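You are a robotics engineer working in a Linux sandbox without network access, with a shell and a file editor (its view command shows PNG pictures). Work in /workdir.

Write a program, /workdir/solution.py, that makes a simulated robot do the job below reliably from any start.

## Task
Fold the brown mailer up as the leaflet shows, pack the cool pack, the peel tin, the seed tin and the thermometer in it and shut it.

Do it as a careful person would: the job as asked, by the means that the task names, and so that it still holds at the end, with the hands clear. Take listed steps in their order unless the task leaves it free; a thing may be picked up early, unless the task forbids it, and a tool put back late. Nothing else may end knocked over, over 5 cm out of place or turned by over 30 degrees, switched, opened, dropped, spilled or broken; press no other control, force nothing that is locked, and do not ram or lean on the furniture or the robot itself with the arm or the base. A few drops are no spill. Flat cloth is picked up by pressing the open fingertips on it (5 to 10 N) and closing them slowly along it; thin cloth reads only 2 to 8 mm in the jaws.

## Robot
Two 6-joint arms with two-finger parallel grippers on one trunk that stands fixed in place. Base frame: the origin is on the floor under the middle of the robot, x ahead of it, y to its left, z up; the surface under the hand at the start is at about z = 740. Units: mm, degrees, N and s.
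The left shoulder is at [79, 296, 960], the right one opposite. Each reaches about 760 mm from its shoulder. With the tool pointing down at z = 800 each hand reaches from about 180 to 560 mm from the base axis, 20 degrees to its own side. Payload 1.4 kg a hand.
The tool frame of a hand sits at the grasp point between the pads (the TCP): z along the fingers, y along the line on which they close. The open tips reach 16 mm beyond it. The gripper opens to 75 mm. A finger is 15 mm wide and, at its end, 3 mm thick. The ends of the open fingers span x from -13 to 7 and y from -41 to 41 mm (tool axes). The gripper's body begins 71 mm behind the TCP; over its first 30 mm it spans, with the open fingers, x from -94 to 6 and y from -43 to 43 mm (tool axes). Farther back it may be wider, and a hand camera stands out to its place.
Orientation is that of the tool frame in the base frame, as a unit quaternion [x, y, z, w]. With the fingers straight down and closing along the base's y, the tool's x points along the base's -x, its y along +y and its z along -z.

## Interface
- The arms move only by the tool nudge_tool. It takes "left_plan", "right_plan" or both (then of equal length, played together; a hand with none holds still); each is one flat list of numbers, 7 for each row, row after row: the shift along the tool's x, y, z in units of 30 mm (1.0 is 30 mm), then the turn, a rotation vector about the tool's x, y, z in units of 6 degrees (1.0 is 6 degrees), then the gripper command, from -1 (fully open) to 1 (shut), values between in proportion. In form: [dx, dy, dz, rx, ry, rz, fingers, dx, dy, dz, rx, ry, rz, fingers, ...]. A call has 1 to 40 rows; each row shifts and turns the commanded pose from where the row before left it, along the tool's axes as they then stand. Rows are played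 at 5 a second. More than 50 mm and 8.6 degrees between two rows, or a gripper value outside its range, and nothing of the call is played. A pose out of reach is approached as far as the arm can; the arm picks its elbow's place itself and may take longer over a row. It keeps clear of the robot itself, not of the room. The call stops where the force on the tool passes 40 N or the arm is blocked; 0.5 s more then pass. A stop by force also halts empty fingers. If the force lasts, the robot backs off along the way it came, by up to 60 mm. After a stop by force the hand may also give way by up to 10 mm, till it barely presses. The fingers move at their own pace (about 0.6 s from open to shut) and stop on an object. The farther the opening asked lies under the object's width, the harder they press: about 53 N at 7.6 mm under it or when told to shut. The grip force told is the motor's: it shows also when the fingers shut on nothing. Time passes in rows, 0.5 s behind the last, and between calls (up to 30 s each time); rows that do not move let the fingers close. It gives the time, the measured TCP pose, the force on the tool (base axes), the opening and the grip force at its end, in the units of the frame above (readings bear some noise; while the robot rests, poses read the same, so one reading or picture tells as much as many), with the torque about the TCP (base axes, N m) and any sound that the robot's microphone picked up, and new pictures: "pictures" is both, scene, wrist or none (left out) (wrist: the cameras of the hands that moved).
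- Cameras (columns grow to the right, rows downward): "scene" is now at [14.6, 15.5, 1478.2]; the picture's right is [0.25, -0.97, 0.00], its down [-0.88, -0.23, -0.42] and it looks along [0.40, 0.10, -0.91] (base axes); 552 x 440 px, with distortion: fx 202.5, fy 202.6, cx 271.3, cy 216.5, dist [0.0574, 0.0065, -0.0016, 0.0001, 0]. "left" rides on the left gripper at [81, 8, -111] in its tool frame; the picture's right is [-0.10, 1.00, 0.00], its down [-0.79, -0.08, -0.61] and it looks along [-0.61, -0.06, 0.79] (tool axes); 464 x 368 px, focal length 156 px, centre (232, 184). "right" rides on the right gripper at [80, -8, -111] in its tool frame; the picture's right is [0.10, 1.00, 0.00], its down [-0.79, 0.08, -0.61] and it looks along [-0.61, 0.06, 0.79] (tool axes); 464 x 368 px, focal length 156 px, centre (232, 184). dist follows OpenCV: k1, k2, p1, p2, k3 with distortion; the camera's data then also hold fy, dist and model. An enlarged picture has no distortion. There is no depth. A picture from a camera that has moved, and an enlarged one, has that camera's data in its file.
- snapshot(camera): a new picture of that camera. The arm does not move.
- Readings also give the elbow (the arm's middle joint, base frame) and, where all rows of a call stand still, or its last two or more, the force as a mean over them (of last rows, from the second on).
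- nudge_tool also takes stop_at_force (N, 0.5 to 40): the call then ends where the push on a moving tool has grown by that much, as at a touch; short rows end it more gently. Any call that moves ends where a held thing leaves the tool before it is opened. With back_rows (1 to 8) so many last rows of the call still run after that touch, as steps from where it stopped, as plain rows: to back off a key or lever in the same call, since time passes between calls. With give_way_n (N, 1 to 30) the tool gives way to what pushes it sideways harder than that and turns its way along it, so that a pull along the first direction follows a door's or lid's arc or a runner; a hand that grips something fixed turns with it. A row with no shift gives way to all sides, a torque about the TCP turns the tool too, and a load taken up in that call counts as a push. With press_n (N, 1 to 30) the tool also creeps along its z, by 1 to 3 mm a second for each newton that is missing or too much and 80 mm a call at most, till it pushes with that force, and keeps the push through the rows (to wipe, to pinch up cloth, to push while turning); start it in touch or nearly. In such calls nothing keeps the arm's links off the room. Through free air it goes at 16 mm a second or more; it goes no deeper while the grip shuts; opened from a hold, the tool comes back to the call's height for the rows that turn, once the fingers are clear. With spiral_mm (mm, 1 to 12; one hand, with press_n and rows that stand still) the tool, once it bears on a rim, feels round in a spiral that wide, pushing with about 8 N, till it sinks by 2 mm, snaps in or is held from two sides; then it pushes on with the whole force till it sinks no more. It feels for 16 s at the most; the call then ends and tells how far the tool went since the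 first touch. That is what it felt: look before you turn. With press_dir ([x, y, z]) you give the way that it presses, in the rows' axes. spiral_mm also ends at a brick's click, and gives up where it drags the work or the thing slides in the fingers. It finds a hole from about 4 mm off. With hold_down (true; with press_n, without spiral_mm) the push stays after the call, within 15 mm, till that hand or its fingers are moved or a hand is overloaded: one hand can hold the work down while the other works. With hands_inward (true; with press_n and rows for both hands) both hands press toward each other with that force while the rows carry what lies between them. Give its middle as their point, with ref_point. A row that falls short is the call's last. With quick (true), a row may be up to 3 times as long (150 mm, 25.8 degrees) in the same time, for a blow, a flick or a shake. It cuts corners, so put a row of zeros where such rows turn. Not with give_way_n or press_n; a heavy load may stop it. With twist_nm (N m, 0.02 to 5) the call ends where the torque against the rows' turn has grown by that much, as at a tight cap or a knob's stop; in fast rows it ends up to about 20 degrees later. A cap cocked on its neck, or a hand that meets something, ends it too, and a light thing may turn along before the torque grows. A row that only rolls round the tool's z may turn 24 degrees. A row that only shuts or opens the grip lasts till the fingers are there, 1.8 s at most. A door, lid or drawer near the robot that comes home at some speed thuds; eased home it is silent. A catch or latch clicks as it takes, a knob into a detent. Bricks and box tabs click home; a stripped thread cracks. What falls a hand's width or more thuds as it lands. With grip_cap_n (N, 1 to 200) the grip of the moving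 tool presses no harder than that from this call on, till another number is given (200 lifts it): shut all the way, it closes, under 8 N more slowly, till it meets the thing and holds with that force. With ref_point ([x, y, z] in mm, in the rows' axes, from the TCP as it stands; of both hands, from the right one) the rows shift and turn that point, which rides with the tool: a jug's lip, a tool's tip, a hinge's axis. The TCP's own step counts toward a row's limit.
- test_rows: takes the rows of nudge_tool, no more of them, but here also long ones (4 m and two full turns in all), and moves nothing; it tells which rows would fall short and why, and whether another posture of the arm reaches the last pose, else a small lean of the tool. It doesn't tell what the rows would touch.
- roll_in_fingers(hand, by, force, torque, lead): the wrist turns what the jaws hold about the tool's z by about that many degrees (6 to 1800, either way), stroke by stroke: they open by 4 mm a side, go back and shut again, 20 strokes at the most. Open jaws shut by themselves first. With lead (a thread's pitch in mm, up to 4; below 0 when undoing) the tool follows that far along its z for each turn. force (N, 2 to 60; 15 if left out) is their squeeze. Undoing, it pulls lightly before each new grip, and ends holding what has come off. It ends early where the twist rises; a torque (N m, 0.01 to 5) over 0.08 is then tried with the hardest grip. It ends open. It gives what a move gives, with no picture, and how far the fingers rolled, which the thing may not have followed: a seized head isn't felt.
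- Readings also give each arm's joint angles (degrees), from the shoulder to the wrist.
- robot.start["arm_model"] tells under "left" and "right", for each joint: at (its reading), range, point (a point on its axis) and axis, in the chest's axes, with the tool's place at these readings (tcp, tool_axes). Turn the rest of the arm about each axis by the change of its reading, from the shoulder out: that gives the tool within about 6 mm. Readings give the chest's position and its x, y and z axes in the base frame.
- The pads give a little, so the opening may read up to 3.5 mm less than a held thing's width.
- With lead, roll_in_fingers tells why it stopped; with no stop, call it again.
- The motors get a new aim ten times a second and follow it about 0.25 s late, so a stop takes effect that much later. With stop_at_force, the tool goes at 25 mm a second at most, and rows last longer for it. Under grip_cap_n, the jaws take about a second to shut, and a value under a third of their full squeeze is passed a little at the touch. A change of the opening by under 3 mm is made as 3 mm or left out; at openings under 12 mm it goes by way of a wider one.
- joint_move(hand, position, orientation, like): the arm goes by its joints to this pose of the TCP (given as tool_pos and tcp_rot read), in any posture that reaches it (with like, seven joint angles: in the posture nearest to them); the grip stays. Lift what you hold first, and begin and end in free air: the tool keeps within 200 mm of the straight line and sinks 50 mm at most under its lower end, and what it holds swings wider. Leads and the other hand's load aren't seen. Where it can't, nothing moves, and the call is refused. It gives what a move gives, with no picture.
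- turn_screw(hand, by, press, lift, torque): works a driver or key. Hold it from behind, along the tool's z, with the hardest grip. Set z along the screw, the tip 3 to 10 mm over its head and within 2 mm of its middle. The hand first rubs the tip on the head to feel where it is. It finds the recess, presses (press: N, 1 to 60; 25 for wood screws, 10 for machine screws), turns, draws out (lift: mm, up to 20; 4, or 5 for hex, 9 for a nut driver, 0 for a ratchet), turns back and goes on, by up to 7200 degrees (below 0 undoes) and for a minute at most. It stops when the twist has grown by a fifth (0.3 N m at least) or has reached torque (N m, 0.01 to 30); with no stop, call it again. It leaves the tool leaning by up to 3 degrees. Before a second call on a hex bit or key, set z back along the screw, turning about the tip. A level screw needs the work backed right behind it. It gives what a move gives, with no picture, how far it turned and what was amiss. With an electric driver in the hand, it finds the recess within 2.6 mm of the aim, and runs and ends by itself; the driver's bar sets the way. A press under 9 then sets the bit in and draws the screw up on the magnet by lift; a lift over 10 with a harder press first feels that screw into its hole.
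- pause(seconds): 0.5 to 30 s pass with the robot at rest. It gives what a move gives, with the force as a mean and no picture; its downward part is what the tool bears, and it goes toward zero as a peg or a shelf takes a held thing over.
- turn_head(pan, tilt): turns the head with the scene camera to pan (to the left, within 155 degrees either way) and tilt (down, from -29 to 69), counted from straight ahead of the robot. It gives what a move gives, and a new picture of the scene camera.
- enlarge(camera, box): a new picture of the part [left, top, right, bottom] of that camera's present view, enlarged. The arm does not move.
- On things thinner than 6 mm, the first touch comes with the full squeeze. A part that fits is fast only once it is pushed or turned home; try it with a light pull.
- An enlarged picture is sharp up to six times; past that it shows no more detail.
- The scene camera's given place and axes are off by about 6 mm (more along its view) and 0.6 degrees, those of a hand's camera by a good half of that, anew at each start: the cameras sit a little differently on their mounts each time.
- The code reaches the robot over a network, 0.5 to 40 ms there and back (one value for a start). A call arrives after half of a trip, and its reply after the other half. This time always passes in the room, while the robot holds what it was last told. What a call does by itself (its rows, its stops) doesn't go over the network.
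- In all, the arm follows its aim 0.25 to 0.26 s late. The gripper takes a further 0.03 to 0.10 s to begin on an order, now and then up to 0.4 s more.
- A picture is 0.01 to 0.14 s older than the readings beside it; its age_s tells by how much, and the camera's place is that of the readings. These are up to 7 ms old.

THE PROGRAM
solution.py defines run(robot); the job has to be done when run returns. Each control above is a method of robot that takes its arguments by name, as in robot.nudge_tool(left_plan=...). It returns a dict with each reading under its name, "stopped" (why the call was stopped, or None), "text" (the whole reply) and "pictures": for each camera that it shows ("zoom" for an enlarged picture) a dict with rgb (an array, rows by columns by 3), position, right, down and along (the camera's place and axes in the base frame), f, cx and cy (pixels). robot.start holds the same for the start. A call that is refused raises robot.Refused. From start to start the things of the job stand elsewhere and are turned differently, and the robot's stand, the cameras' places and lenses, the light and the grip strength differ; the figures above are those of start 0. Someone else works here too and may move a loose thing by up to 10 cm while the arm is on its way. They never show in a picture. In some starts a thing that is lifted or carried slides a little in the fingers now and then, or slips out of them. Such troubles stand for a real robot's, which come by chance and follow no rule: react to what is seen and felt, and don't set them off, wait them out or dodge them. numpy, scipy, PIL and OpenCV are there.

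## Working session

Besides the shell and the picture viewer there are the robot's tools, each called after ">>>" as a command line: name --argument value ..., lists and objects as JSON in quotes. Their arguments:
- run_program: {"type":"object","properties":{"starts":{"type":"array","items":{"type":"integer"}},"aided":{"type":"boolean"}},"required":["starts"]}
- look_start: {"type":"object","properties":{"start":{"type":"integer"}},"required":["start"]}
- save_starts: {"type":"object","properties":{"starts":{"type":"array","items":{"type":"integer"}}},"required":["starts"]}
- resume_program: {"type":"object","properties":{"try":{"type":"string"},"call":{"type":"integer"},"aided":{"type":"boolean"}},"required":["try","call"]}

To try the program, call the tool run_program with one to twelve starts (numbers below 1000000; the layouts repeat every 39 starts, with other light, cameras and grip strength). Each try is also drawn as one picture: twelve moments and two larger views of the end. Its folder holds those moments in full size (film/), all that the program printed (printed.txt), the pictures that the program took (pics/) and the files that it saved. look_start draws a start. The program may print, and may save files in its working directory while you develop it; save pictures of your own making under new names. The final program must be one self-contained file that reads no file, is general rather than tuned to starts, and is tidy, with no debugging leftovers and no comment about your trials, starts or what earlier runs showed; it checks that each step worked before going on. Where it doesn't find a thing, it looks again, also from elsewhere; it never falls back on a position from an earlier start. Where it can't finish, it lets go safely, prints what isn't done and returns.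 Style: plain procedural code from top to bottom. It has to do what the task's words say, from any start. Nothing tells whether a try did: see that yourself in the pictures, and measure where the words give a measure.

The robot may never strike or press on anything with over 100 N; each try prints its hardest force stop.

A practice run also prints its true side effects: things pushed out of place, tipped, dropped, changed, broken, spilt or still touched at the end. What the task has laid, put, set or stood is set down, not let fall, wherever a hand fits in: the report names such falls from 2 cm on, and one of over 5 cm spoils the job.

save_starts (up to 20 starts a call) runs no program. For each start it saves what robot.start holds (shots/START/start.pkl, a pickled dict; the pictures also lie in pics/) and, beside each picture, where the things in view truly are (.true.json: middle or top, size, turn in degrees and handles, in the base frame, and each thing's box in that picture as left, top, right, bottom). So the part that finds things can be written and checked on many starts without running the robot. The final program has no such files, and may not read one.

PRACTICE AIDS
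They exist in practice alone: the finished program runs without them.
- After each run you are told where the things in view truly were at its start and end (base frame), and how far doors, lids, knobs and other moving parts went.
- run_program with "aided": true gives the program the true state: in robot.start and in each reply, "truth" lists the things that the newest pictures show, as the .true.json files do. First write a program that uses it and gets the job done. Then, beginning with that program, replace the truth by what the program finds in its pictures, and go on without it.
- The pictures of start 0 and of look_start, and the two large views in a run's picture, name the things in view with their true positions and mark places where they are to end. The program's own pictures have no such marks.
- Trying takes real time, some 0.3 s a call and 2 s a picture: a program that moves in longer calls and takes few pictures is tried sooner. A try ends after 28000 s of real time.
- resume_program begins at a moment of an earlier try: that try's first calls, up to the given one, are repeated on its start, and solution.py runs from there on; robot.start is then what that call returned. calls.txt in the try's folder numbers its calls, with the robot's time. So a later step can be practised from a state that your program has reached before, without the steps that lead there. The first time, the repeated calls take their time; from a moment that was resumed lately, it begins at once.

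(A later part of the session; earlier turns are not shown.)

```bash
cd /workdir && cat src/d_sight.py src/e_calibrate.py
```

```text
# ---------------------------------------------------------------- pictures

def camera(p):
    return pose(Rotation.from_matrix(np.transpose([p['right'], p['down'], p['along']])).as_matrix(), p['position'])


def project(p, X):
    """The pixels of points in a picture."""
    d = xf(inv(p['pose']), X)
    return d[..., :2] / np.maximum(d[..., 2:], 1) * p['f'] + [p['cx'] - .5, p['cy'] - .5]


def on_table(p):
    """The point of the table's plane that each pixel shows."""
    rows, cols = np.indices(p['rgb'].shape[:2]) + .5
    d = np.dstack([(cols - p['cx']) / p['f'], (rows - p['cy']) / p['f'], np.ones_like(cols)]) @ p['pose'][:3, :3].T
    return p['pose'][:3, 3] + d * (TABLE - p['pose'][2, 3]) / np.minimum(d[..., 2:], -.01)


def zoom(centre, radius):
    """The head camera's picture of what lies within that radius of a point."""
    head = G['head']
    size = head['size']
    half = size * np.clip(head['f'] * radius / xf(inv(head['pose']), centre)[2] / size[0], 1 / 12, .49)
    middle = np.clip(project(head, centre), half, size - half)
    p = call('enlarge', camera='scene', box=[*(middle - half), *(middle + half)])['pictures']['zoom']
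    return dict(p, pose=camera(p) @ G['eye'])


def overview():
    return zoom([430, 0, TABLE], 740)


def hand_view(hand):
    p = call('snapshot', camera=hand)['pictures'][hand]
    return dict(p, pose=where(hand) @ mount(hand, G[hand]['errors']))


def blur(image, px):
    return cv2.GaussianBlur(np.float32(image), (0, 0), px)


def sample(image, q):
    return map_coordinates(image, [q[..., 1], q[..., 0]], order=1)


def grid(*ranges):
    return np.stack(np.meshgrid(*ranges, indexing='ij'), -1).reshape(-1, len(ranges))


def tints(p):
    """Brightness, red against blue and green against both, as logarithms."""
    r, g, b = np.log(blur(p['rgb'], .7) + 4).transpose(2, 0, 1)
    return np.dstack([(r + g + b) / 3, r - b, g - (r + b) / 2])


def arms_in(p):
    """The pixels in which an arm or the robot's stand may be."""
    mask = np.uint8(on_table(p)[..., 0] < 200)
    for hand in SIDE:
        T, P, _ = forward(hand, inverse(hand, reading(hand))[0])
        fingers, rod = xf(T, [[0, -25, -10], [0, 25, -10]]), xf(T, [[0, 0, -118], [85, 0, -114]])
        for a, b, r in (P[2], P[3], 55), (P[3], P[4], 60), (P[5], xf(T, [-44, 0, -70]), 64), (*fingers, 30), (*rod, 22):
            for c in np.linspace(a, b, 8):
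                cv2.circle(mask, project(p, c).astype(int), int(r * p['f'] / max(xf(inv(p['pose']), c)[2], 60)), 1, -1)
    return mask > 0


def against_table(p):
    """The tints, counted from those of the bare table in the same picture."""
    t = tints(p)
    bare = (on_table(p)[..., 0] > G['edge'] + 6) & (abs(t[..., :2] - G['grey'][:2]) < [.7, .15]).all(2)
    return t - (np.median(t[bare], 0) if bare.sum() > 500 else G['grey'])


def survey_table(p):
    """Finds the table's colour and its near edge."""
    t, X, arms = tints(p), on_table(p), arms_in(p)
    middle = t[(abs(X[..., 0] - 480) < 110) & (abs(X[..., 1]) < 520) & ~arms]
    G['grey'] = np.median(middle[abs(middle[:, 1] - np.percentile(middle[:, 1], 25)) < .1], 0)
    bare = (abs(t[..., :2] - G['grey'][:2]) < [.5, .13]).all(2)
    xs = np.arange(440, 203, -4)
    q = project(p, grid(xs, np.arange(-520, 521, 5), [TABLE]))
    share = sample(np.float32(bare & ~arms), q).reshape(len(xs), -1).sum(1) / sample(np.float32(~arms), q).reshape(len(xs), -1).sum(1)
    G['edge'] = next((x for x, s in zip(xs, share) if s < .3), xs[-1])


def placed(points, places):
    """A set of points at each of many places (x, y, yaw) on the table."""
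    (u, v, z), x, y, c, s = points.T, places[:, :1], places[:, 1:2], cs(places[:, 2:]), sn(places[:, 2:])
    return np.dstack([x + c * u - s * v, y + s * u + c * v, TABLE + z + 0 * x])


def gathered(p, image, points, places):
    """For each place, the mean of an image at the points."""
    return sample(image, project(p, placed(points, places))).mean(1)


def edge_strength(J, q, d):
    """How plain an edge is at the pixels q that runs in the directions d."""
    xx, xy, yy = (sample(j, q) for j in J)
    tx, ty = np.moveaxis(d, -1, 0) / (norm(d, axis=-1) + 1e-6)
    across, along = xx * ty * ty - 2 * xy * tx * ty + yy * tx * tx, xx * tx * tx + 2 * xy * tx * ty + yy * ty * ty
    return np.sqrt(np.maximum(across - .3 * along, 0))


def edge_tensor(t):
    gx, gy = (cv2.Sobel(t[..., :2], -1, *d, scale=1 / 8) for d in ((1, 0), (0, 1)))
    return [blur((a * b).sum(2), 1.2) for a, b in ((gx, gx), (gx, gy), (gy, gy))]


# ---------------------------------------------------------------- finding the mailer and the angles of its creases

LOOPS = [np.array([(u, v, CARD / 2) for u, v in panel[3]]) for panel in PANELS.values()]
EDGE_AT = np.c_[EDGE, np.full(len(EDGE), CARD / 2), np.ones(len(EDGE))]
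EDGE_ALONG = np.c_[-EDGE_OUT[:, 1], EDGE_OUT[:, 0], np.zeros((len(EDGE), 2))]


def card_points(folds, step=18):
    """Points spread over the card as it is folded."""
    P = grid(np.arange(-207, 208, step), np.arange(-108, 271, step), [CARD / 2])
    return np.concatenate([xf(F, P[panel_at(P[:, :2]) == i + 1]) for i, F in enumerate(frames(folds).values())])


def evidence(p):
    """What speaks for card at each pixel, the edges there, and whether the pixel is free of the arms."""
    t = against_table(p)
    brown = np.clip((t[..., 1] - .22) / .1, -1, 1)
    arms = cv2.morphologyEx(np.uint8((brown < -.3) & arms_in(p)), cv2.MORPH_OPEN, np.ones((5, 5)))
    known = 1 - blur(cv2.dilate(arms, np.ones((7, 7))), 1)
    return brown * known * np.where(on_table(p)[..., 0] > G['edge'] + 6, 1, brown < 0), edge_tensor(t), known


def agreement(p, seen, B, folds):
    """How well the outline and the visible edges of the mailer, so placed and folded, match a picture."""
    brown, J, known = seen
    F = B @ np.array(list(frames(folds).values()))
    mask = np.zeros(brown.shape, np.uint8)
    for T, loop in zip(F, LOOPS):
        cv2.fillPoly(mask, [np.int32(project(p, xf(T, loop)) * 16)], 1, shift=4)
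    X, D = (np.einsum('nij,nj->ni', F[EDGE_PANEL], A) for A in (EDGE_AT, EDGE_ALONG))
    eye, S = (inv(F) @ p['pose'][:, 3])[:, None, :3], X @ inv(F)[:, :3].transpose(0, 2, 1)
    t = (CARD / 2 - eye[..., 2]) / (S[..., 2] - eye[..., 2])
    met = panel_at(eye[..., :2] + t[..., None] * (S - eye)[..., :2]) == np.arange(1, len(F) + 1)[:, None]
    q = project(p, X[:, :3])
    d = project(p, (X + D)[:, :3]) - q
    weight = ~(met & (t < .995)).any(0) * sample(known, q) * np.where(EDGE_GAP > 1, 4, 1.2) * norm(d, axis=1)
    drawn = np.zeros(brown.shape, np.float32)
    np.add.at(drawn, tuple(np.clip(q[:, ::-1] + .5, 0, np.array(brown.shape) - 1).astype(int).T), weight)
    weight /= np.maximum(5 * sample(blur(drawn, 2), q), 1)  # an edge of the picture counts once, however many lie on it
    return weight @ (np.tanh(edge_strength(J, q, d) / .09) - .4) + .15 * cv2.mean(brown, mask)[0] * cv2.countNonZero(mask)


def fit_mailer(p, seen, B, folds, free):
    """The place and folds that match best; free gives the creases that may have changed, each with its range."""
    names = list(free)
    start = np.r_[place_of(B), [folds.get(name, 0) for name in names]]
    low, high = np.array([(-1e4, 1e4)] * 3 + list(free.values())).T
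    ways = list(np.diag([1, 1, .5] + [1] * len(names)))
    ways += [ways[3 + names.index(PANELS[name][0])] - ways[3 + i] for i, name in enumerate(names)
             if PANELS[name][0] in names and PANELS[name][2] == PANELS[PANELS[name][0]][2]]
    if 'back' in names:  # the floor shifts under walls whose tops stay
        ways.append(np.r_[B[:2, 1], 0, [{'front': -1.2, 'back': .8, 'lid': -.6}.get(name, 0) for name in names]] / 3)

    def state(x):
        return flat(*x[:3]), {**folds, **dict(zip(names, x[3:]))}

    def scan(x, way, steps):
        return max(np.unique(np.clip(x + np.outer(steps, way), low, high), axis=0),
                   key=lambda x: agreement(p, seen, *state(x)) - 3 * np.log(1 + ((x - start)[3:] / 10) ** 2).sum())

    x = start
    for step in 4, 2, 1.5, .7, .3:
        for _ in range(12):
            before = x
            for way in ways[:3]:
                x = scan(x, way, step * np.arange(-2, 3))
            if (x == before).all():
                break
        for way in ways[3:] if step < 4 else []:
            x = scan(x, way, np.arange(-99, 100, 3) if step > 1 else step * np.arange(-4, 5))
    return state(x)


def search_mailer(p, turns):
    """Looks for the mailer all over the table, turned by up to so many degrees from how it lay."""
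    places = grid(np.arange(220, 640, 16), np.arange(-320, 360, 16), place_of(G['B'])[2] + np.arange(-turns, turns + 1, 9))
    brown, points = blur(evidence(p)[0], 2), card_points(G['folds'])
    G['B'] = flat(*places[np.concatenate([gathered(p, brown, points, part) for part in np.array_split(places, 30)]).argmax()])


def mailer_view():
    X = xf(G['B'], card_points(G['folds']))
    middle = (X.min(0) + X.max(0)) / 2
    return zoom(middle, 1.25 * norm(X - middle, axis=1).max() + 40)


def look(free=None):
    """Measures where the mailer is and how the free creases stand."""
    dbg(G.update(free=free))
    for turns in 27, 180, 180, 0:
        p = mailer_view()
        seen = evidence(p)
        B, folds = fit_mailer(p, seen, G['B'], G['folds'], free or {})
        points, place = card_points(folds), place_of(B)[None]
        cover = gathered(p, seen[0], points, place)[0] / (gathered(p, abs(seen[0]), points, place)[0] + .02)
        dbg(cover < .85 and say('COVER %.2f' % cover))
        if cover > .7:
            moved_by = gap(B, G['B'])
            G.update(B=B, folds=folds)
            dbg(report('look', free))
            return moved_by
        if turns:
            go_home(out=480)
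            search_mailer(overview(), turns)
    raise Unfinished('the mailer is not to be found')
# ---------------------------------------------------------------- calibrating the arms and cameras on the flat blank

FINGER_ENDS = np.array([[6, -39, 15.5], [6, 39, 15.5]])
ARM_SPREAD = np.array([1, 1, 1, 2, 2, 2, 3, 3, 3, .35, .35, .35, 1e-3, .04, .1, .3, .4, .5, 4, 4, 1])
EYE_SPREAD = np.array([6, 6, 10, .01, .01, .01])
# postures for the left hand's views: offset from the blank, height, turn of the hand, its lean, and where to
FIRST_VIEWS = [(0, 90, 850, -10, 10, -40), (20, 0, 820, -70, 25, -70), (-30, 30, 820, 30, 20, -20), (30, -10, 850, -30, 35, -50)]
SECOND_VIEWS = [(0, 130, 825, 0, 55, -90), (0, 70, 830, -110, 25, -100), (0, -20, 820, 0, 8, 0), (-10, 60, 820, 0, 35, -60)]


def fit_outline(p, B):
    """The camera's pose in the flat blank's frame, the weights of that pose, and the share of the outline matched."""
    rgb, C, free = p['rgb'].astype(float), inv(B) @ p['pose'], EDGE_GAP > 8
    warm, bright = blur(rgb[..., 0] - np.exp(G['grey'][1]) * rgb[..., 2], .6), rgb.sum(2)
    X = np.c_[EDGE[free], np.full(free.sum(), CARD)]

    def pixels(points, change=np.zeros(6)):
        return project(dict(p, pose=C @ twist(change)), points)

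    for reach in 24, 16, 10, 6, 4, 3, 3:
        q = pixels(X)
        n = (pixels(X + EDGE_ALONG[free, :3] / 2) - q) @ [[0, 1], [-1, 0]]
        n /= norm(n, axis=1)[:, None] + 1e-9
        offsets = np.arange(-reach - 3, reach + 3.1, .5)
        Q = q[:, None] + n[:, None] * offsets[:, None]
        c, light = (map_coordinates(image, [Q[..., 1], Q[..., 0]], order=1, mode='nearest') for image in (warm, bright))
        step = (c[:, 4:-8] - c[:, 8:-4]) * (light[:, 12:] > .45 * light[:, :-12])
        best = step[:, 1:-1].argmax(1) + 1
        a, b, c = (step[np.arange(len(q)), best + k] for k in (-1, 0, 1))
        off = offsets[6:-6][best] + .5 * np.clip(.5 * (a - c) / np.minimum(a - 2 * b + c, -1e-6), -1, 1)
        shown = (xf(inv(C), X)[:, 2] > 20) & ((q > 3) & (q < np.array(rgb.shape[1::-1]) - 4)).all(1)
        found = shown & (b > .25 * np.percentile(b, 80))
        J = np.transpose([((pixels(X, d) - q) * n).sum(1) / d.sum() for d in np.diag([.1] * 3 + [1e-3] * 3)])
        x = np.zeros(6)
        for k in range(1, 9):
            w = found / (1 + ((off - J @ x) / max(.35, reach / 3 / k)) ** 2) ** 2
            H = J.T @ (J * w[:, None]) + np.diag([1e-3] * 3 + [20] * 3) * reach
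            x = np.linalg.solve(H, J.T @ (w * off))
        C = C @ twist(x)
    weights = inv(np.linalg.cholesky(.6 * inv(H) + np.diag([.5] * 3 + [np.radians(.08)] * 3) ** 2))
    return C, weights, (found & (abs(off - J @ x) < 1)).sum() / max(shown.sum(), 100)


def finger_end(p, guess):
    """The pixel of a dark fingertip near where it is expected, or None."""
    scale = p['f'] / 156.5
    left, top = np.round(guess - 11 * scale).astype(int).clip(0)
    part = blur(p['rgb'].mean(2), .8)[top:int(guess[1] + 11 * scale), left:int(guess[0] + 11 * scale)]
    dark, light = np.percentile(part, 4), np.median(part[:len(part) // 4])
    labels = cv2.connectedComponents(np.uint8(part < (dark + light) / 2))[1]
    rows, cols = np.nonzero(labels == max(labels[-1], key=lambda k: k and (labels == k).sum()))
    if light > dark + 15 and rows.min() > 0:
        return np.array([left + cols[rows < rows.min() + 2 * scale].mean(), top + rows.min() - .5])


def hand_views(hand, postures):
    """The hand camera's poses over the blank in several postures, and where the fingertips are in its picture."""
    s, views, close = SIDE[hand], [], []
    x, y = np.clip(xf(G['B'], MIDDLE)[:2], (350, -130), (440, 130))
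    for dx, dy, z, turn, lean, toward in postures:
        R = rot([sn(s * toward), -cs(s * toward), 0], lean) @ aim(0, s * turn)
        travel({hand: goal(R, [x + dx, y + s * dy, z], (0, 0, 0), w=75)}, settle=1)
        C, weights, share = fit_outline(hand_view(hand), G['B'])
        dbg(share < .5 and say('view', hand, '%.2f' % share))
        if share > .4:
            q = inverse(hand, reading(hand))[0]
            views.append((hand, (q, weight_torques(hand, q)), C, weights))
        if z < 840:
            close.append(call('enlarge', camera=hand, box=[168, 113, 296, 214.5])['pictures']['zoom'])
    go_home(hand)
    p = dict(close[0], rgb=np.max([c['rgb'] for c in close], 0), pose=MOUNT[hand])
    ends = [(hand, dict(p, rgb=None), X, finger_end(p, project(p, X))) for X in FINGER_ENDS]
    return views, [end for end in ends if end[3] is not None]


def calibrate(postures):
    """Adds a round of views of the blank, and finds the errors of the arms and the head camera from all rounds."""
    (views, ends), (more_views, more_ends) = hand_views('left', postures), hand_views('right', postures)
    if look()[0] > 5 or min(len(views), len(more_views)) < 2:
        raise Stopped('the blank did not lie still')
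    p = mailer_view()
    G['rounds'].append((place_of(G['B']), views + more_views + [('head', camera(p), *fit_outline(p, G['B'])[:2])]))
    G['ends'] += ends + more_ends

    def unpack(x):
        blanks = [flat(*place + 20 * change) for (place, _), change in zip(G['rounds'], x[48:].reshape(-1, 3))]
        return {'left': x[:21] * ARM_SPREAD, 'right': x[21:42] * ARM_SPREAD}, twist(x[42:48] * EYE_SPREAD), blanks

    def misfit(x):
        (errors, eye, blanks), rest = unpack(x), [x]
        for B, (_, seen) in zip(blanks, G['rounds']):
            for by, read, C, weights in seen:
                T = read @ eye if by == 'head' else true_pose(by, errors[by], *read) @ mount(by, errors[by])
                E = inv(B @ C) @ T
                rest.append(weights @ np.r_[E[:3, 3], rotvec(E[:3, :3])])
        for hand, close, X, pixel in G['ends']:
            rest.append((project(dict(close, pose=mount(hand, errors[hand])), X) - pixel) * 450 / close['f'])
        return np.concatenate(rest)

    best = least_squares(misfit, np.zeros(48 + 3 * len(G['rounds'])), loss='soft_l1', f_scale=2.5, max_nfev=15)
    errors, G['eye'], (*_, G['B']) = unpack(best.x)
    for hand in SIDE:
        G[hand]['errors'] = errors[hand]
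    dbg(say('calibrated', len(views + more_views), len(G['ends']), 'cost %.0f' % best.cost, 'eye', G['eye'][:3, 3], np.degrees(rotvec(G['eye'][:3, :3])), errors['left'][:6], errors['right'][:6]))
```

```bash
cd /workdir && cat src/f_things.py src/g_blank.py
```

```text
# ---------------------------------------------------------------- finding the things to be packed

THINGS = {'cool pack': (84, 50, 18), 'peel tin': (46, 46, 18), 'seed tin': (46, 46, 18), 'thermometer': (60, 32, 16)}


def outline(name, margin, z):
    """Points round a thing at a height, by so many millimetres outside it."""
    length, breadth, _ = THINGS[name]
    P = np.c_[cs(np.arange(5, 360, 10)), sn(np.arange(5, 360, 10))]
    if length > breadth:
        P /= (P ** 10).sum(1)[:, None] ** .1
    return np.c_[P * [length / 2 + margin, breadth / 2 + margin], np.full(len(P), z)]


def likeness(name, t, J, px):
    """How much each pixel looks like the thing (blue, orange, gold, or colourless print), and how unlike what is round it."""
    warm, red = t[..., 1], t[..., 1] / 2 - t[..., 2]
    if name == 'peel tin':
        xx, xy, yy = (blur(j, px) for j in J)
        crossing = np.sqrt(np.maximum(xx + yy - np.hypot(xx - yy, 2 * xy), 0))
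        coloured, dark = np.clip((abs(warm) - .15) / .12, 0, 1), np.clip((-blur(t[..., 0], px) - .45) / .25, 0, 1)
        busy = np.clip(np.sqrt(J[0] + J[2]) / .04 - .4, 0, 1.5)
        return np.tanh(crossing / .05) - 2 * coloured - 2 * dark, busy * (1 - blur(coloured, 1))
    orange = np.clip((red - .33) / .12, 0, 1)
    like = {'cool pack': np.clip((-warm - .25) / .2, 0, 1), 'thermometer': orange,
            'seed tin': np.clip((warm - .55) / .15, 0, 1) * (1 - 2 * orange)}[name]
    return like, like.clip(0)


def fit_thing(p, name, middle, reach, z=0):
    """The place (x, y, yaw) near the middle that looks most like the thing standing at that height, and its score."""
    t, (length, breadth, height) = against_table(p), THINGS[name]
    J, px = edge_tensor(t), p['f'] / norm(p['pose'][:3, 3] - [*middle, TABLE])
    like, unlike = likeness(name, t, J, 4 * px)
    inside = np.concatenate([outline(name, margin, z + height)[::step] for margin, step in ((-3, 2), (-8, 3), (-14, 4))])
    around = outline(name, 16, z + 9)[::2]

    def rough(places):
        return gathered(p, like, inside, places) - gathered(p, unlike, around, places)

    def score(places):
        top, foot = (project(p, placed(outline(name, 0, z + h), places)) for h in (height - 1, 1))
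        along = np.roll(top, 1, 1) - np.roll(top, -1, 1)
        out = along @ [[0, 1], [-1, 0]] / (norm(along, axis=2, keepdims=True) + 1e-6)
        out *= np.sign(((top - top.mean(1, keepdims=True)) * out).sum(2, keepdims=True)) * (1 + 1.5 * px)
        limb = np.where(((foot - top) * out).sum(2, keepdims=True) > 0, foot, top)
        if name == 'peel tin':
            return rough(places) + np.tanh(edge_strength(J, top, along) / .05).mean(1)
        return rough(places) + (sample(like, limb - out) - sample(unlike, limb + out)).mean(1)

    places = grid(*(np.arange(m - r, m + r + 1, 6) for m, r in zip(middle, np.broadcast_to(reach, 2))), [0])
    turns = np.arange(0, 180, 20) if length > breadth else [0]
    places = (places[np.argsort(rough(places))[-300:], None] + np.outer(turns, UP)).reshape(-1, 3)
    for step in 2.5, 1, .4:
        near = np.arange(-3, 4) * step
        places = places[score(places).argmax()] + grid(near, near, 2 * near if length > breadth else [0])
    scores = score(places)
    return places[scores.argmax()], scores.max()


def in_mailer(place):
    return (abs(xf(inv(G['B']), [*place[:2], TABLE])[:2]) < (86, 56)).all()


def rest_height(name, place):
    """How high over the table a thing stands at a place: on the mailer's floor, or on what is packed there."""
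    below = [p[3] + THINGS[other][2] for other, p in G['things'].items()
             if other in G['packed'] and other != name and norm(p[:2] - place[:2]) < 30]
    return max(below, default=CARD * in_mailer(place))


def find(name):
    """Finds a thing where it was last, or else anywhere on the table, with the hands out of the way."""
    for out in None, 480, 310, 560:
        place = G['things'].get(name)
        if out:
            go_home(out=out)
            place = fit_thing(overview(), name, (460, 0), (290, 620))[0]
        if place is not None:
            z = rest_height(name, place)
            place, score = fit_thing(zoom([*place[:2], TABLE + z], 150), name, place[:2], 50, z)
            dbg(score < 1.2 and say(name, 'score %.2f' % score))
            if score > 1:
                G['things'][name] = np.r_[place, z]
                dbg(report_item(name))
                return
    raise Unfinished(f'the {name} is not to be found')


# ---------------------------------------------------------------- moving the things

def jaws(place, toward, lean, w, lift=0):
    """The hand astride a thing that stands at a place (x, y, yaw, height), or so much higher."""
    return goal(aim(lean, toward), [*place[:2], TABLE + place[3] + 12.5 + lift], (-2, 0, 9), w=w)


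def obstacles(name):
    """Points on the raised parts of the mailer and on the other things."""
    card = xf(G['B'], card_points(G['folds'], 9))
    things = [placed(outline(other, margin, p[3] + THINGS[other][2]), p[None, :3])[0]
              for other, p in G['things'].items() if other != name for margin in (0, -10)]
    return np.concatenate([card[card[:, 2] > TABLE + 8]] + things)


def clearance(g, points):
    """How near the fingers and the gripper's body come to the points."""
    x, y, z = xf(inv(g['T']), points).T
    back, thick = (np.interp(-z, [-16, 0, 20, 33, 56], sizes) for sizes in ([6, 15, 38, 50, 92], [3, 5.5, 10, 16, 28]))
    fingers = np.max([x - 6.5, -back - x, abs(y) - g['w'] / 2 - thick, g['w'] / 2 - abs(y), z - 16], 0)
    body = np.max([x - np.where(z < -96, 97, 6.5), -94 - x, abs(y) - 50, z + 56], 0)
    return min(fingers.min(), body.min())


def choose_grip(name, target, leans, slack):
    """The hand, the way that it points, its lean and its opening that best take a thing and set it down at the target."""
    (length, breadth, _), place, points = THINGS[name], G['things'][name], obstacles(name)
    if length > breadth:
        towards = [(place[2] + turn + off, off) for turn in (0, 180) for off in (0, -12, 12, -25, 25, -35, 35)]
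    else:
        towards = [(toward, 0) for toward in range(0, 360, 15)]
    grips = []
    for hand in SIDE:
        for lean in leans:
            there = min(room(hand, jaws(target, target[2], lean, 0, lift)['T']) for lift in (0, 80))
            for toward, off in towards:
                g = jaws(place, toward, lean, min(75, breadth + slack + abs(off)))
                reach = min(there, room(hand, g['T']), room(hand, shift(40 * UP) @ g['T']))
                clear = min(clearance(g, points), 12) if reach > 2.5 else 0
                if clear > 0:
                    worth = min(reach, 14) + 1.5 * clear - abs(off) / 3 - abs(lean - 25) / 10 + 5 * (SIDE[hand] * place[1] > 0)
                    grips.append((worth, hand, toward, off, lean, g['w']))
    return max(grips)[1:] if grips else None


def carry_over(hand, start, end):
    """Carries a thing level and low over the table; to and from the folded mailer it goes high and clear of the lid."""
    shoulder, middle, way = np.array([60, 300 * SIDE[hand], 0]), G['B'][:3, 3], []
    a, b = (xf(g['T'], g['point']) for g in (start, end))
    rolls = [wrapped(azimuth(-g['T'][:, 0]) - azimuth(p - shoulder)) for g, p in ((start, a), (end, b))]
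    for t in np.linspace(0, 1, 13):
        p = a + t * (b - a)
        if fold('front') > 30 and 0 < t < 1:
            p[0] = min(p[0], middle[0] + 5 + 1.5 * max(abs(p[1] - middle[1]) - 190, 0))
        turn = azimuth(p - shoulder) + np.interp(t, [.25, .8], rolls) - azimuth(-end['T'][:, 0])
        p[2] = TABLE + np.interp(norm((p - middle)[:2]), [170, 240], [100 if fold('front') > 30 else 48, 48])
        way.append(goal(rot(UP, turn) @ end['T'][:3, :3], p, end['point']))
    drive({hand: way}, 40, 7.5, carrying=True)


def set_down(hand, name, g):
    drive({hand: [moved(g, shift(18 * UP)), moved(g, shift(-1.5 * UP))]}, 10, settle=1, carrying=True)
    dbg(sh('down', hand))
    drive({hand: dict(g, w=THINGS[name][1] + 9)}, settle=2, grip_cap_n=200)
    drive({hand: [drawn_back(stay(hand), 10, 18), above(drawn_back(stay(hand), 25), 110)]}, 20)


def move_thing(name, target, leans):
    """Takes a thing to the target (x, y, yaw, height); tells whether there was a grip for that."""
    grip = choose_grip(name, target, leans, 28) or choose_grip(name, target, leans, 12)
    dbg(say('grip', name, grip))
    if not grip:
        return False
    (hand, toward, off, lean, w), place, breadth = grip, G['things'][name], THINGS[name][1]
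    travel({hand: [above(stay(hand, w=w), 150), jaws(place, toward, lean, w, 75)]}, settle=1)
    seen, score = fit_thing(hand_view(hand), name, place[:2], 60, place[3])
    dbg(say('near', seen - place[:3], '%.2f' % score))
    if score < .8 or norm(seen[:2] - place[:2]) > 25:
        raise Stopped('the thing is no longer there')
    place = G['things'][name] = np.r_[seen, place[3]]
    if THINGS[name][0] > breadth:
        toward += wrapped(seen[2] + off - toward, 180)
    drive({hand: [jaws(place, toward, lean, w, lift) for lift in (25, 0)]}, 15)
    drive({hand: stay(hand, w=0)}, settle=5, grip_cap_n=30)
    dbg(sh('holds', hand))
    if not breadth - 6 < width(hand) < breadth + 5:
        raise Stopped('a bad grip')
    start, end = stay(hand), jaws(target, target[2], lean, 0)
    try:
        carry_over(hand, start, end)
        call('pause', seconds=.5)
        held = xf(where(hand), start['point']) - (TABLE + 12.5) * UP
        seen, score = fit_thing(hand_view(hand), name, held[:2], 15, held[2])
        slid = (seen[:2] - held[:2]) @ [cs(target[2]), sn(target[2])] * (score > .6)
        dbg(say('in hand', seen[:2] - held[:2], '%.2f' % score, width(hand)))
        if width(hand) < breadth - 8:
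            raise Stopped('the thing has slipped out')
        G['things'][name] = target
        set_down(hand, name, moved(end, shift([-slid * cs(target[2]), -slid * sn(target[2]), 0])))
    except Stopped:
        if width(hand) > breadth - 8 and stay(hand)['w'] == 0:
            G['things'][name] = place
            carry_over(hand, stay(hand), start)
            set_down(hand, name, start)
        raise
    return True


def park(name, keep_clear):
    """Sets a thing down at its side of the table, away from the others and from the points to be kept clear."""
    s = np.sign(G['things'][name][1])
    spots = grid(np.arange(max(G['edge'] + 60, 330), 600, 15), s * np.arange(390, 501, 15))
    others = np.array([p[:2] for other, p in G['things'].items() if other != name])
    free = np.minimum(norm(spots[:, None] - others, axis=2).min(1) - 110, norm(spots[:, None] - keep_clear, axis=2).min(1) - 85)
    spots = spots[np.argsort(norm(spots - (420, 400 * s), axis=1) - 10 * free.clip(None, 5))]
    if not any(move_thing(name, np.r_[spot, toward * s, 0], range(-30, 51, 10)) for spot in spots[:24:4] for toward in (0, 60, -60)):
        raise Unfinished(f'the {name} is out of reach')


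def pack(name, u, base=None):
    """Packs a thing on the floor of the mailer, or on another thing."""
    spot = G['things'][base][:2] if base else xf(G['B'], [u, 5, 0])[:2]
    G['laid'] = None
    if move_thing(name, np.r_[spot, place_of(G['B'])[2] + 90, rest_height(name, spot)], range(20, 41, 5)):
        G['laid'] = name
    elif in_mailer(G['things'][name]):  # too close to a wall for the fingers
        G['packed'].add(name)
    else:
        park(name, G['B'][None, :2, 3])
# ---------------------------------------------------------------- sliding the flat blank

SPOTS = np.array([(s * u, v, CARD) for s in (1, -1) for u, v in
                  ((190, 33), (190, -33), (122, 0), (118, -85), (50, -90), (118, 85), (108, 180), (50, 170), (45, 250))])


def on_the_way(A, B, t):
    return between(A @ shift(MIDDLE), B @ shift(MIDDLE), t) @ shift(-MIDDLE)


def standing(hand, p):
    """Fingers about upright at a point of the table."""
    out = p[:2] - [60, 300 * SIDE[hand]]
    return aim(np.clip((norm(out) - 480) / 5, 0, 25), azimuth(out))


def pressing_spots(B):
    """Two spots far apart on the blank that the hands can press, over the table, all the way to B.

    Neither may come so far toward the robot that it alone, should the other slip, would draw the blank off the table.
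    """
    paths = np.array([xf(on_the_way(G['B'], B, t), SPOTS) for t in (0, .5, 1)])
    safe = xf(G['B'], MIDDLE)[0] + paths[2, :, 0] - paths[0, :, 0] > min(G['edge'] + 25, xf(G['B'], MIDDLE)[0])
    ease = {h: safe * [min(min(room(h, goal(standing(h, p), p)['T']), (p[0] - G['edge'] - 15) / 2) for p in path)
                       for path in paths.transpose(1, 0, 2)] for h in SIDE}
    pairs = []
    for i, k in grid(range(len(SPOTS)), range(len(SPOTS))):
        apart, across = norm(SPOTS[i] - SPOTS[k]), (paths[:, i, 1] - paths[:, k, 1]).min()
        least = min(ease['left'][i], ease['right'][k], (across - 120) / 8)
        if apart > 255 and least > 3:
            pairs.append((min(least, 10) + apart / 15 - norm((SPOTS[i] + SPOTS[k]) / 2 - MIDDLE) / 12, i, k))
    return pairs and dict(zip(SIDE, SPOTS[list(max(pairs)[1:])]))


def slide(target):
    """Draws the blank toward the target with two fingertips, as far as one stroke goes."""
    A, turn = G['B'], wrapped(place_of(target)[2] - place_of(G['B'])[2])
    start, end = xf(A, MIDDLE), xf(target, MIDDLE)
    if abs(turn) > 30:
        end[0] = max(end[0], G['edge'] + 125)
    far = start[0] > end[0] + 50  # turned there, it might sweep what stands behind it
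    for most, share in (15 if far else 58, 1), (15 if far else 40, 1), (25, 1), (12, 1), (12, .5), (0, .3):
        middle = start + share * 1.08 * (end - start)
        B = pose(rot(UP, np.clip(turn + np.clip(turn, -7, 7), -most, most)) @ A[:3, :3], middle) @ shift(-MIDDLE)
        spots = pressing_spots(B)
        if spots:
            break
    else:
        raise Unfinished('the blank is out of reach')
    dbg(say('slide', place_of(B), spots))

    def press(hand, t, z=0, force=0, pull=0):
        p, ahead = (xf(on_the_way(A, B, k), spots[hand]) for k in (t, t + .01))
        R = standing(hand, p)
        return goal(R, p + z * UP, lowest(R), pull * (ahead - p) / (norm(ahead - p) + .05) - force * UP)

    travel({h: press(h, 0, 35) for h in SIDE})
    drive({h: [press(h, 0, 7), press(h, 0), press(h, 0, 0, 14)] for h in SIDE}, 10)
    drive({h: [stay(h)] * 3 + [press(h, t, 0, 14, 9) for t in np.linspace(0, 1, 6)] for h in SIDE}, 15, press_n=14)
    dbg(sh('slid', 'left'), sh('slid', 'right'))
    for h in SIDE:
        take_stock(h)
    drive({h: [drawn_back(stay(h), 0, up) for up in (8, 50)] for h in SIDE}, 15)
    G['B'] = on_the_way(A, B, .85)


def lies_at(target, mm, deg):
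    return (gap(G['B'] @ shift(MIDDLE / 2), target @ shift(MIDDLE / 2)) < (mm, deg)).all()


# ---------------------------------------------------------------- the front and back walls

def near_side():
    """The axis of the mailer that points at the robot."""
    return np.round(G['B'][:3, :3].T @ [-1, 0, 0] / 1.4)


def pinch_up(hand, flap, along, length, tilt=40, lean=0):
    """One fingertip in the crease, the other at the flap's edge; the hand tilts and takes the flap up."""
    out = np.array([*PANELS[flap][2], 0])
    crease = np.r_[PANELS[flap][1], CARD] + along * near_side()
    dip, wide = G['dips'].get(flap, -3.7), length + 13

    def way(angle, force=0, z=0, w=0, share=0):
        e = cs(angle) * out + sn(angle) * UP
        R = axes(sn(angle) * out - cs(angle) * UP, near_side()) @ rot([0, -1, 0], lean)
        point = (min(lean, 6), np.sign(R[:, 1] @ e) * (share - .5) * length, 16)
        return at_mailer(R, crease + share * length * e + z * UP, point, -force * UP, w)

    def level(force, z, w=wide):
        return way(dip, force, z - 1.4 - length / 2 * sn(dip), w, .5)

    travel({hand: level(0, 40)})
    drive({hand: [level(0, 8), level(0, 0), level(14, 0)]}, 8)
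    rise = bear(hand, 21)
    drive({hand: level(14, rise, 0)}, settle=5, grip_cap_n=13)
    dbg(sh('pinch %.1f' % dip, hand))
    first, angle = width(hand), 0
    for next_angle in 7, .6 * tilt, tilt:
        if width(hand) > length - 14:
            angle = next_angle
            drive({hand: way(angle, 16, rise)}, deg=6, grip_cap_n=13 if angle < 8 else 22)
            rise += bear(hand, 21) if angle < tilt else 0
    dbg(say('tilted', angle, width(hand)))
    if width(hand) > length - 14:
        call('pause', seconds=3)
        G['folds'][flap] = 19
    G['dips'][flap] = dip + (2 if first < length - 5 else -1.5)
    drive({hand: [way(angle / 2, 10, rise), way(angle / 2, 0, 5)]}, deg=6)
    drive({hand: way(angle / 2, 0, 8, wide)}, settle=1, grip_cap_n=200)
    drive({hand: way(angle / 2, 0, 60, wide)})


def hold(hand, R, spot, force=22, over=110):
    """Presses the mailer down with the shut fingertips, coming in so high over the spot."""
    def press(z, newtons=0):
        return at_mailer(R, spot + z * UP, lowest(R), -newtons * UP)

    travel({hand: [above(stay(hand, w=0), max(over, 150)), press(over)]})
    drive({hand: [press(40), press(10)]}, 25)
    drive({hand: [press(0), press(0, force - 6)]}, 5)
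    bear(hand, force)


def let_go(hand, back=0, up=110):
    drive({hand: [drawn_back(stay(hand), 0, 4), drawn_back(stay(hand), back, up)]}, 25)


def poke(wall, r, z, lean, F=(0, 0)):
    """Shut fingers that point in over a wall's crease, their tip r outside it and z over the table."""
    out = np.array([*PANELS[wall][2], 0])
    crease = np.r_[PANELS[wall][1], 0] - 24 * near_side()  # beside the front wall's thumb notch
    R = axes(-sn(lean) * out - cs(lean) * UP, near_side())
    return at_mailer(R, crease + r * out + z * UP, (0, -3 * np.sign(R[:, 1] @ out), 16), F[0] * out + F[1] * UP)


def behind(wall, angle, r, lean, force=0):
    """The fingertips on the outside of a wall that is folded by that angle."""
    return poke(wall, r * cs(angle) + 1.4 * sn(angle), 1.4 + r * sn(angle) - 1.4 * cs(angle), lean,
                (-force * sn(angle), force * cs(angle)))


def overfold(hand, wall, angles, leans, holder=None):
    """Pushes a wall far past upright and holds it there until the crease has set, so that it springs back upright."""
    def way(angle, force, r=0):
        return behind(wall, angle, r or 50 - angle / 25, np.interp(angle, angles, leans), force)

    drive({hand: [way(a, 1 + a / 25) for a in np.linspace(angles[0], 136, 9)]}, 10)
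    drive({hand: [way(*a) for a in np.linspace((136, 6.5), (146, 26 if holder else 20), 18)]}, jolts=3)  # slowly: the ears meet the floor
    if holder:
        let_go(holder, 70, 20)
        drive({hand: way(150, 30)})
    call('pause', seconds=8)
    dbg(peek('peak'))
    drive({hand: [way(*a) for a in ((135, 5, 43), (120, 3, 41), (100, 1, 39), (80, 0, 38), (70, 0, 38))]}, 15)
    drive({hand: drawn_back(stay(hand), 40, 20)})
    G['folds'].update({wall: 85, **{wall + ' ear' + end: -13 for end in END.values()}})


def raise_back(hand):
    """Gets under the raised tuck flap, lifts the lid to start the back wall's crease, and then folds that wall."""
    hold(OTHER[hand], axes([0, sn(20), -cs(20)], near_side()), (-45 * near_side()[0], -15, CARD))
    travel({hand: poke('back', 250, 50, 57)})
    if fold('back') < 28:
        r = 167.5 + 31 * cs(fold('tuck'))
        drive({hand: [poke('back', *a) for a in ((234, 10, 57), (r + 5, 10, 57), (r + 1, 27, 68))]}, 10)
        drive({hand: [behind('back', a, r + 1, 80) for a in (17, 32, 46, 60, 40, 20)]}, 20)
        drive({hand: [poke('back', r, 34, 72), poke('back', 152, 28, 72)]}, 15)  # under the lid, which by now stands by itself
        dbg(peek('under'))
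        drive({hand: [behind('back', a, r, 80) for a, r in ((23, 152), (33, 150), (32, 110))]}, 20)
        drive({hand: [behind('back', a, 105 + a / 6, 80, 2) for a in (45, 60, 70, 80)]}, 20)
        dbg(peek('up'))
        drive({hand: [behind('back', a, 112, 80) for a in (60, 40)]}, 25)
    drive({hand: poke('back', 90, 24, 68)}, 25)
    drive({hand: poke('back', 43, 22, 68)}, 12)
    overfold(hand, 'back', [35, 50, 80, 146], [68, 76, 76, 45], OTHER[hand])
    G['folds']['lid'] = -25
    drive({hand: poke('back', 200, 70, 57)})


def raise_front(hand):
    travel({hand: poke('front', 85, 50, 50)})
    hold(OTHER[hand], axes([0, sn(7), -cs(7)], near_side()) @ rot([0, -1, 0], 12), (0, 13, CARD), 18, 260)
    drive({hand: [poke('front', 70, 10, 50), poke('front', 46, 10, 50)]}, 10)
    overfold(hand, 'front', [20, 50, 140], [50, 60, 60])
    let_go(OTHER[hand], up=260)
    travel({OTHER[hand]: above(home(OTHER[hand], 0), 260)})


def draw_round(hand, target):
    """Takes the front wall between the fingers and draws the mailer over the table to the target."""
    A = G['B']
    R = axes(-UP, [-SIDE[hand], 0, 0]) @ rot([0, -1, 0], 18)

    def grip(t, z, w):
        return moved(goal(R, [0, -57, z], w=w), on_the_way(A, target, t))

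    travel({hand: [above(stay(hand), 260), grip(0, 260, 45)], OTHER[hand]: home(OTHER[hand], 0, 450)})
    drive({hand: grip(0, 85, 45)})
    drive({hand: grip(0, 25, 45)}, 20)
    drive({hand: grip(0, 25, 0)}, settle=3)
    if not 1 < width(hand) < 6:
        raise Stopped('the wall is not in the fingers')
    drive({hand: [grip(t, 27, 0) for t in np.linspace(0, 1, 8)]}, 20, 5, settle=1)
    G['B'] = target
    drive({hand: [grip(1, 25, 0), grip(1, 25, 45)]}, settle=2)
    drive({hand: grip(1, 120, 45)})
```

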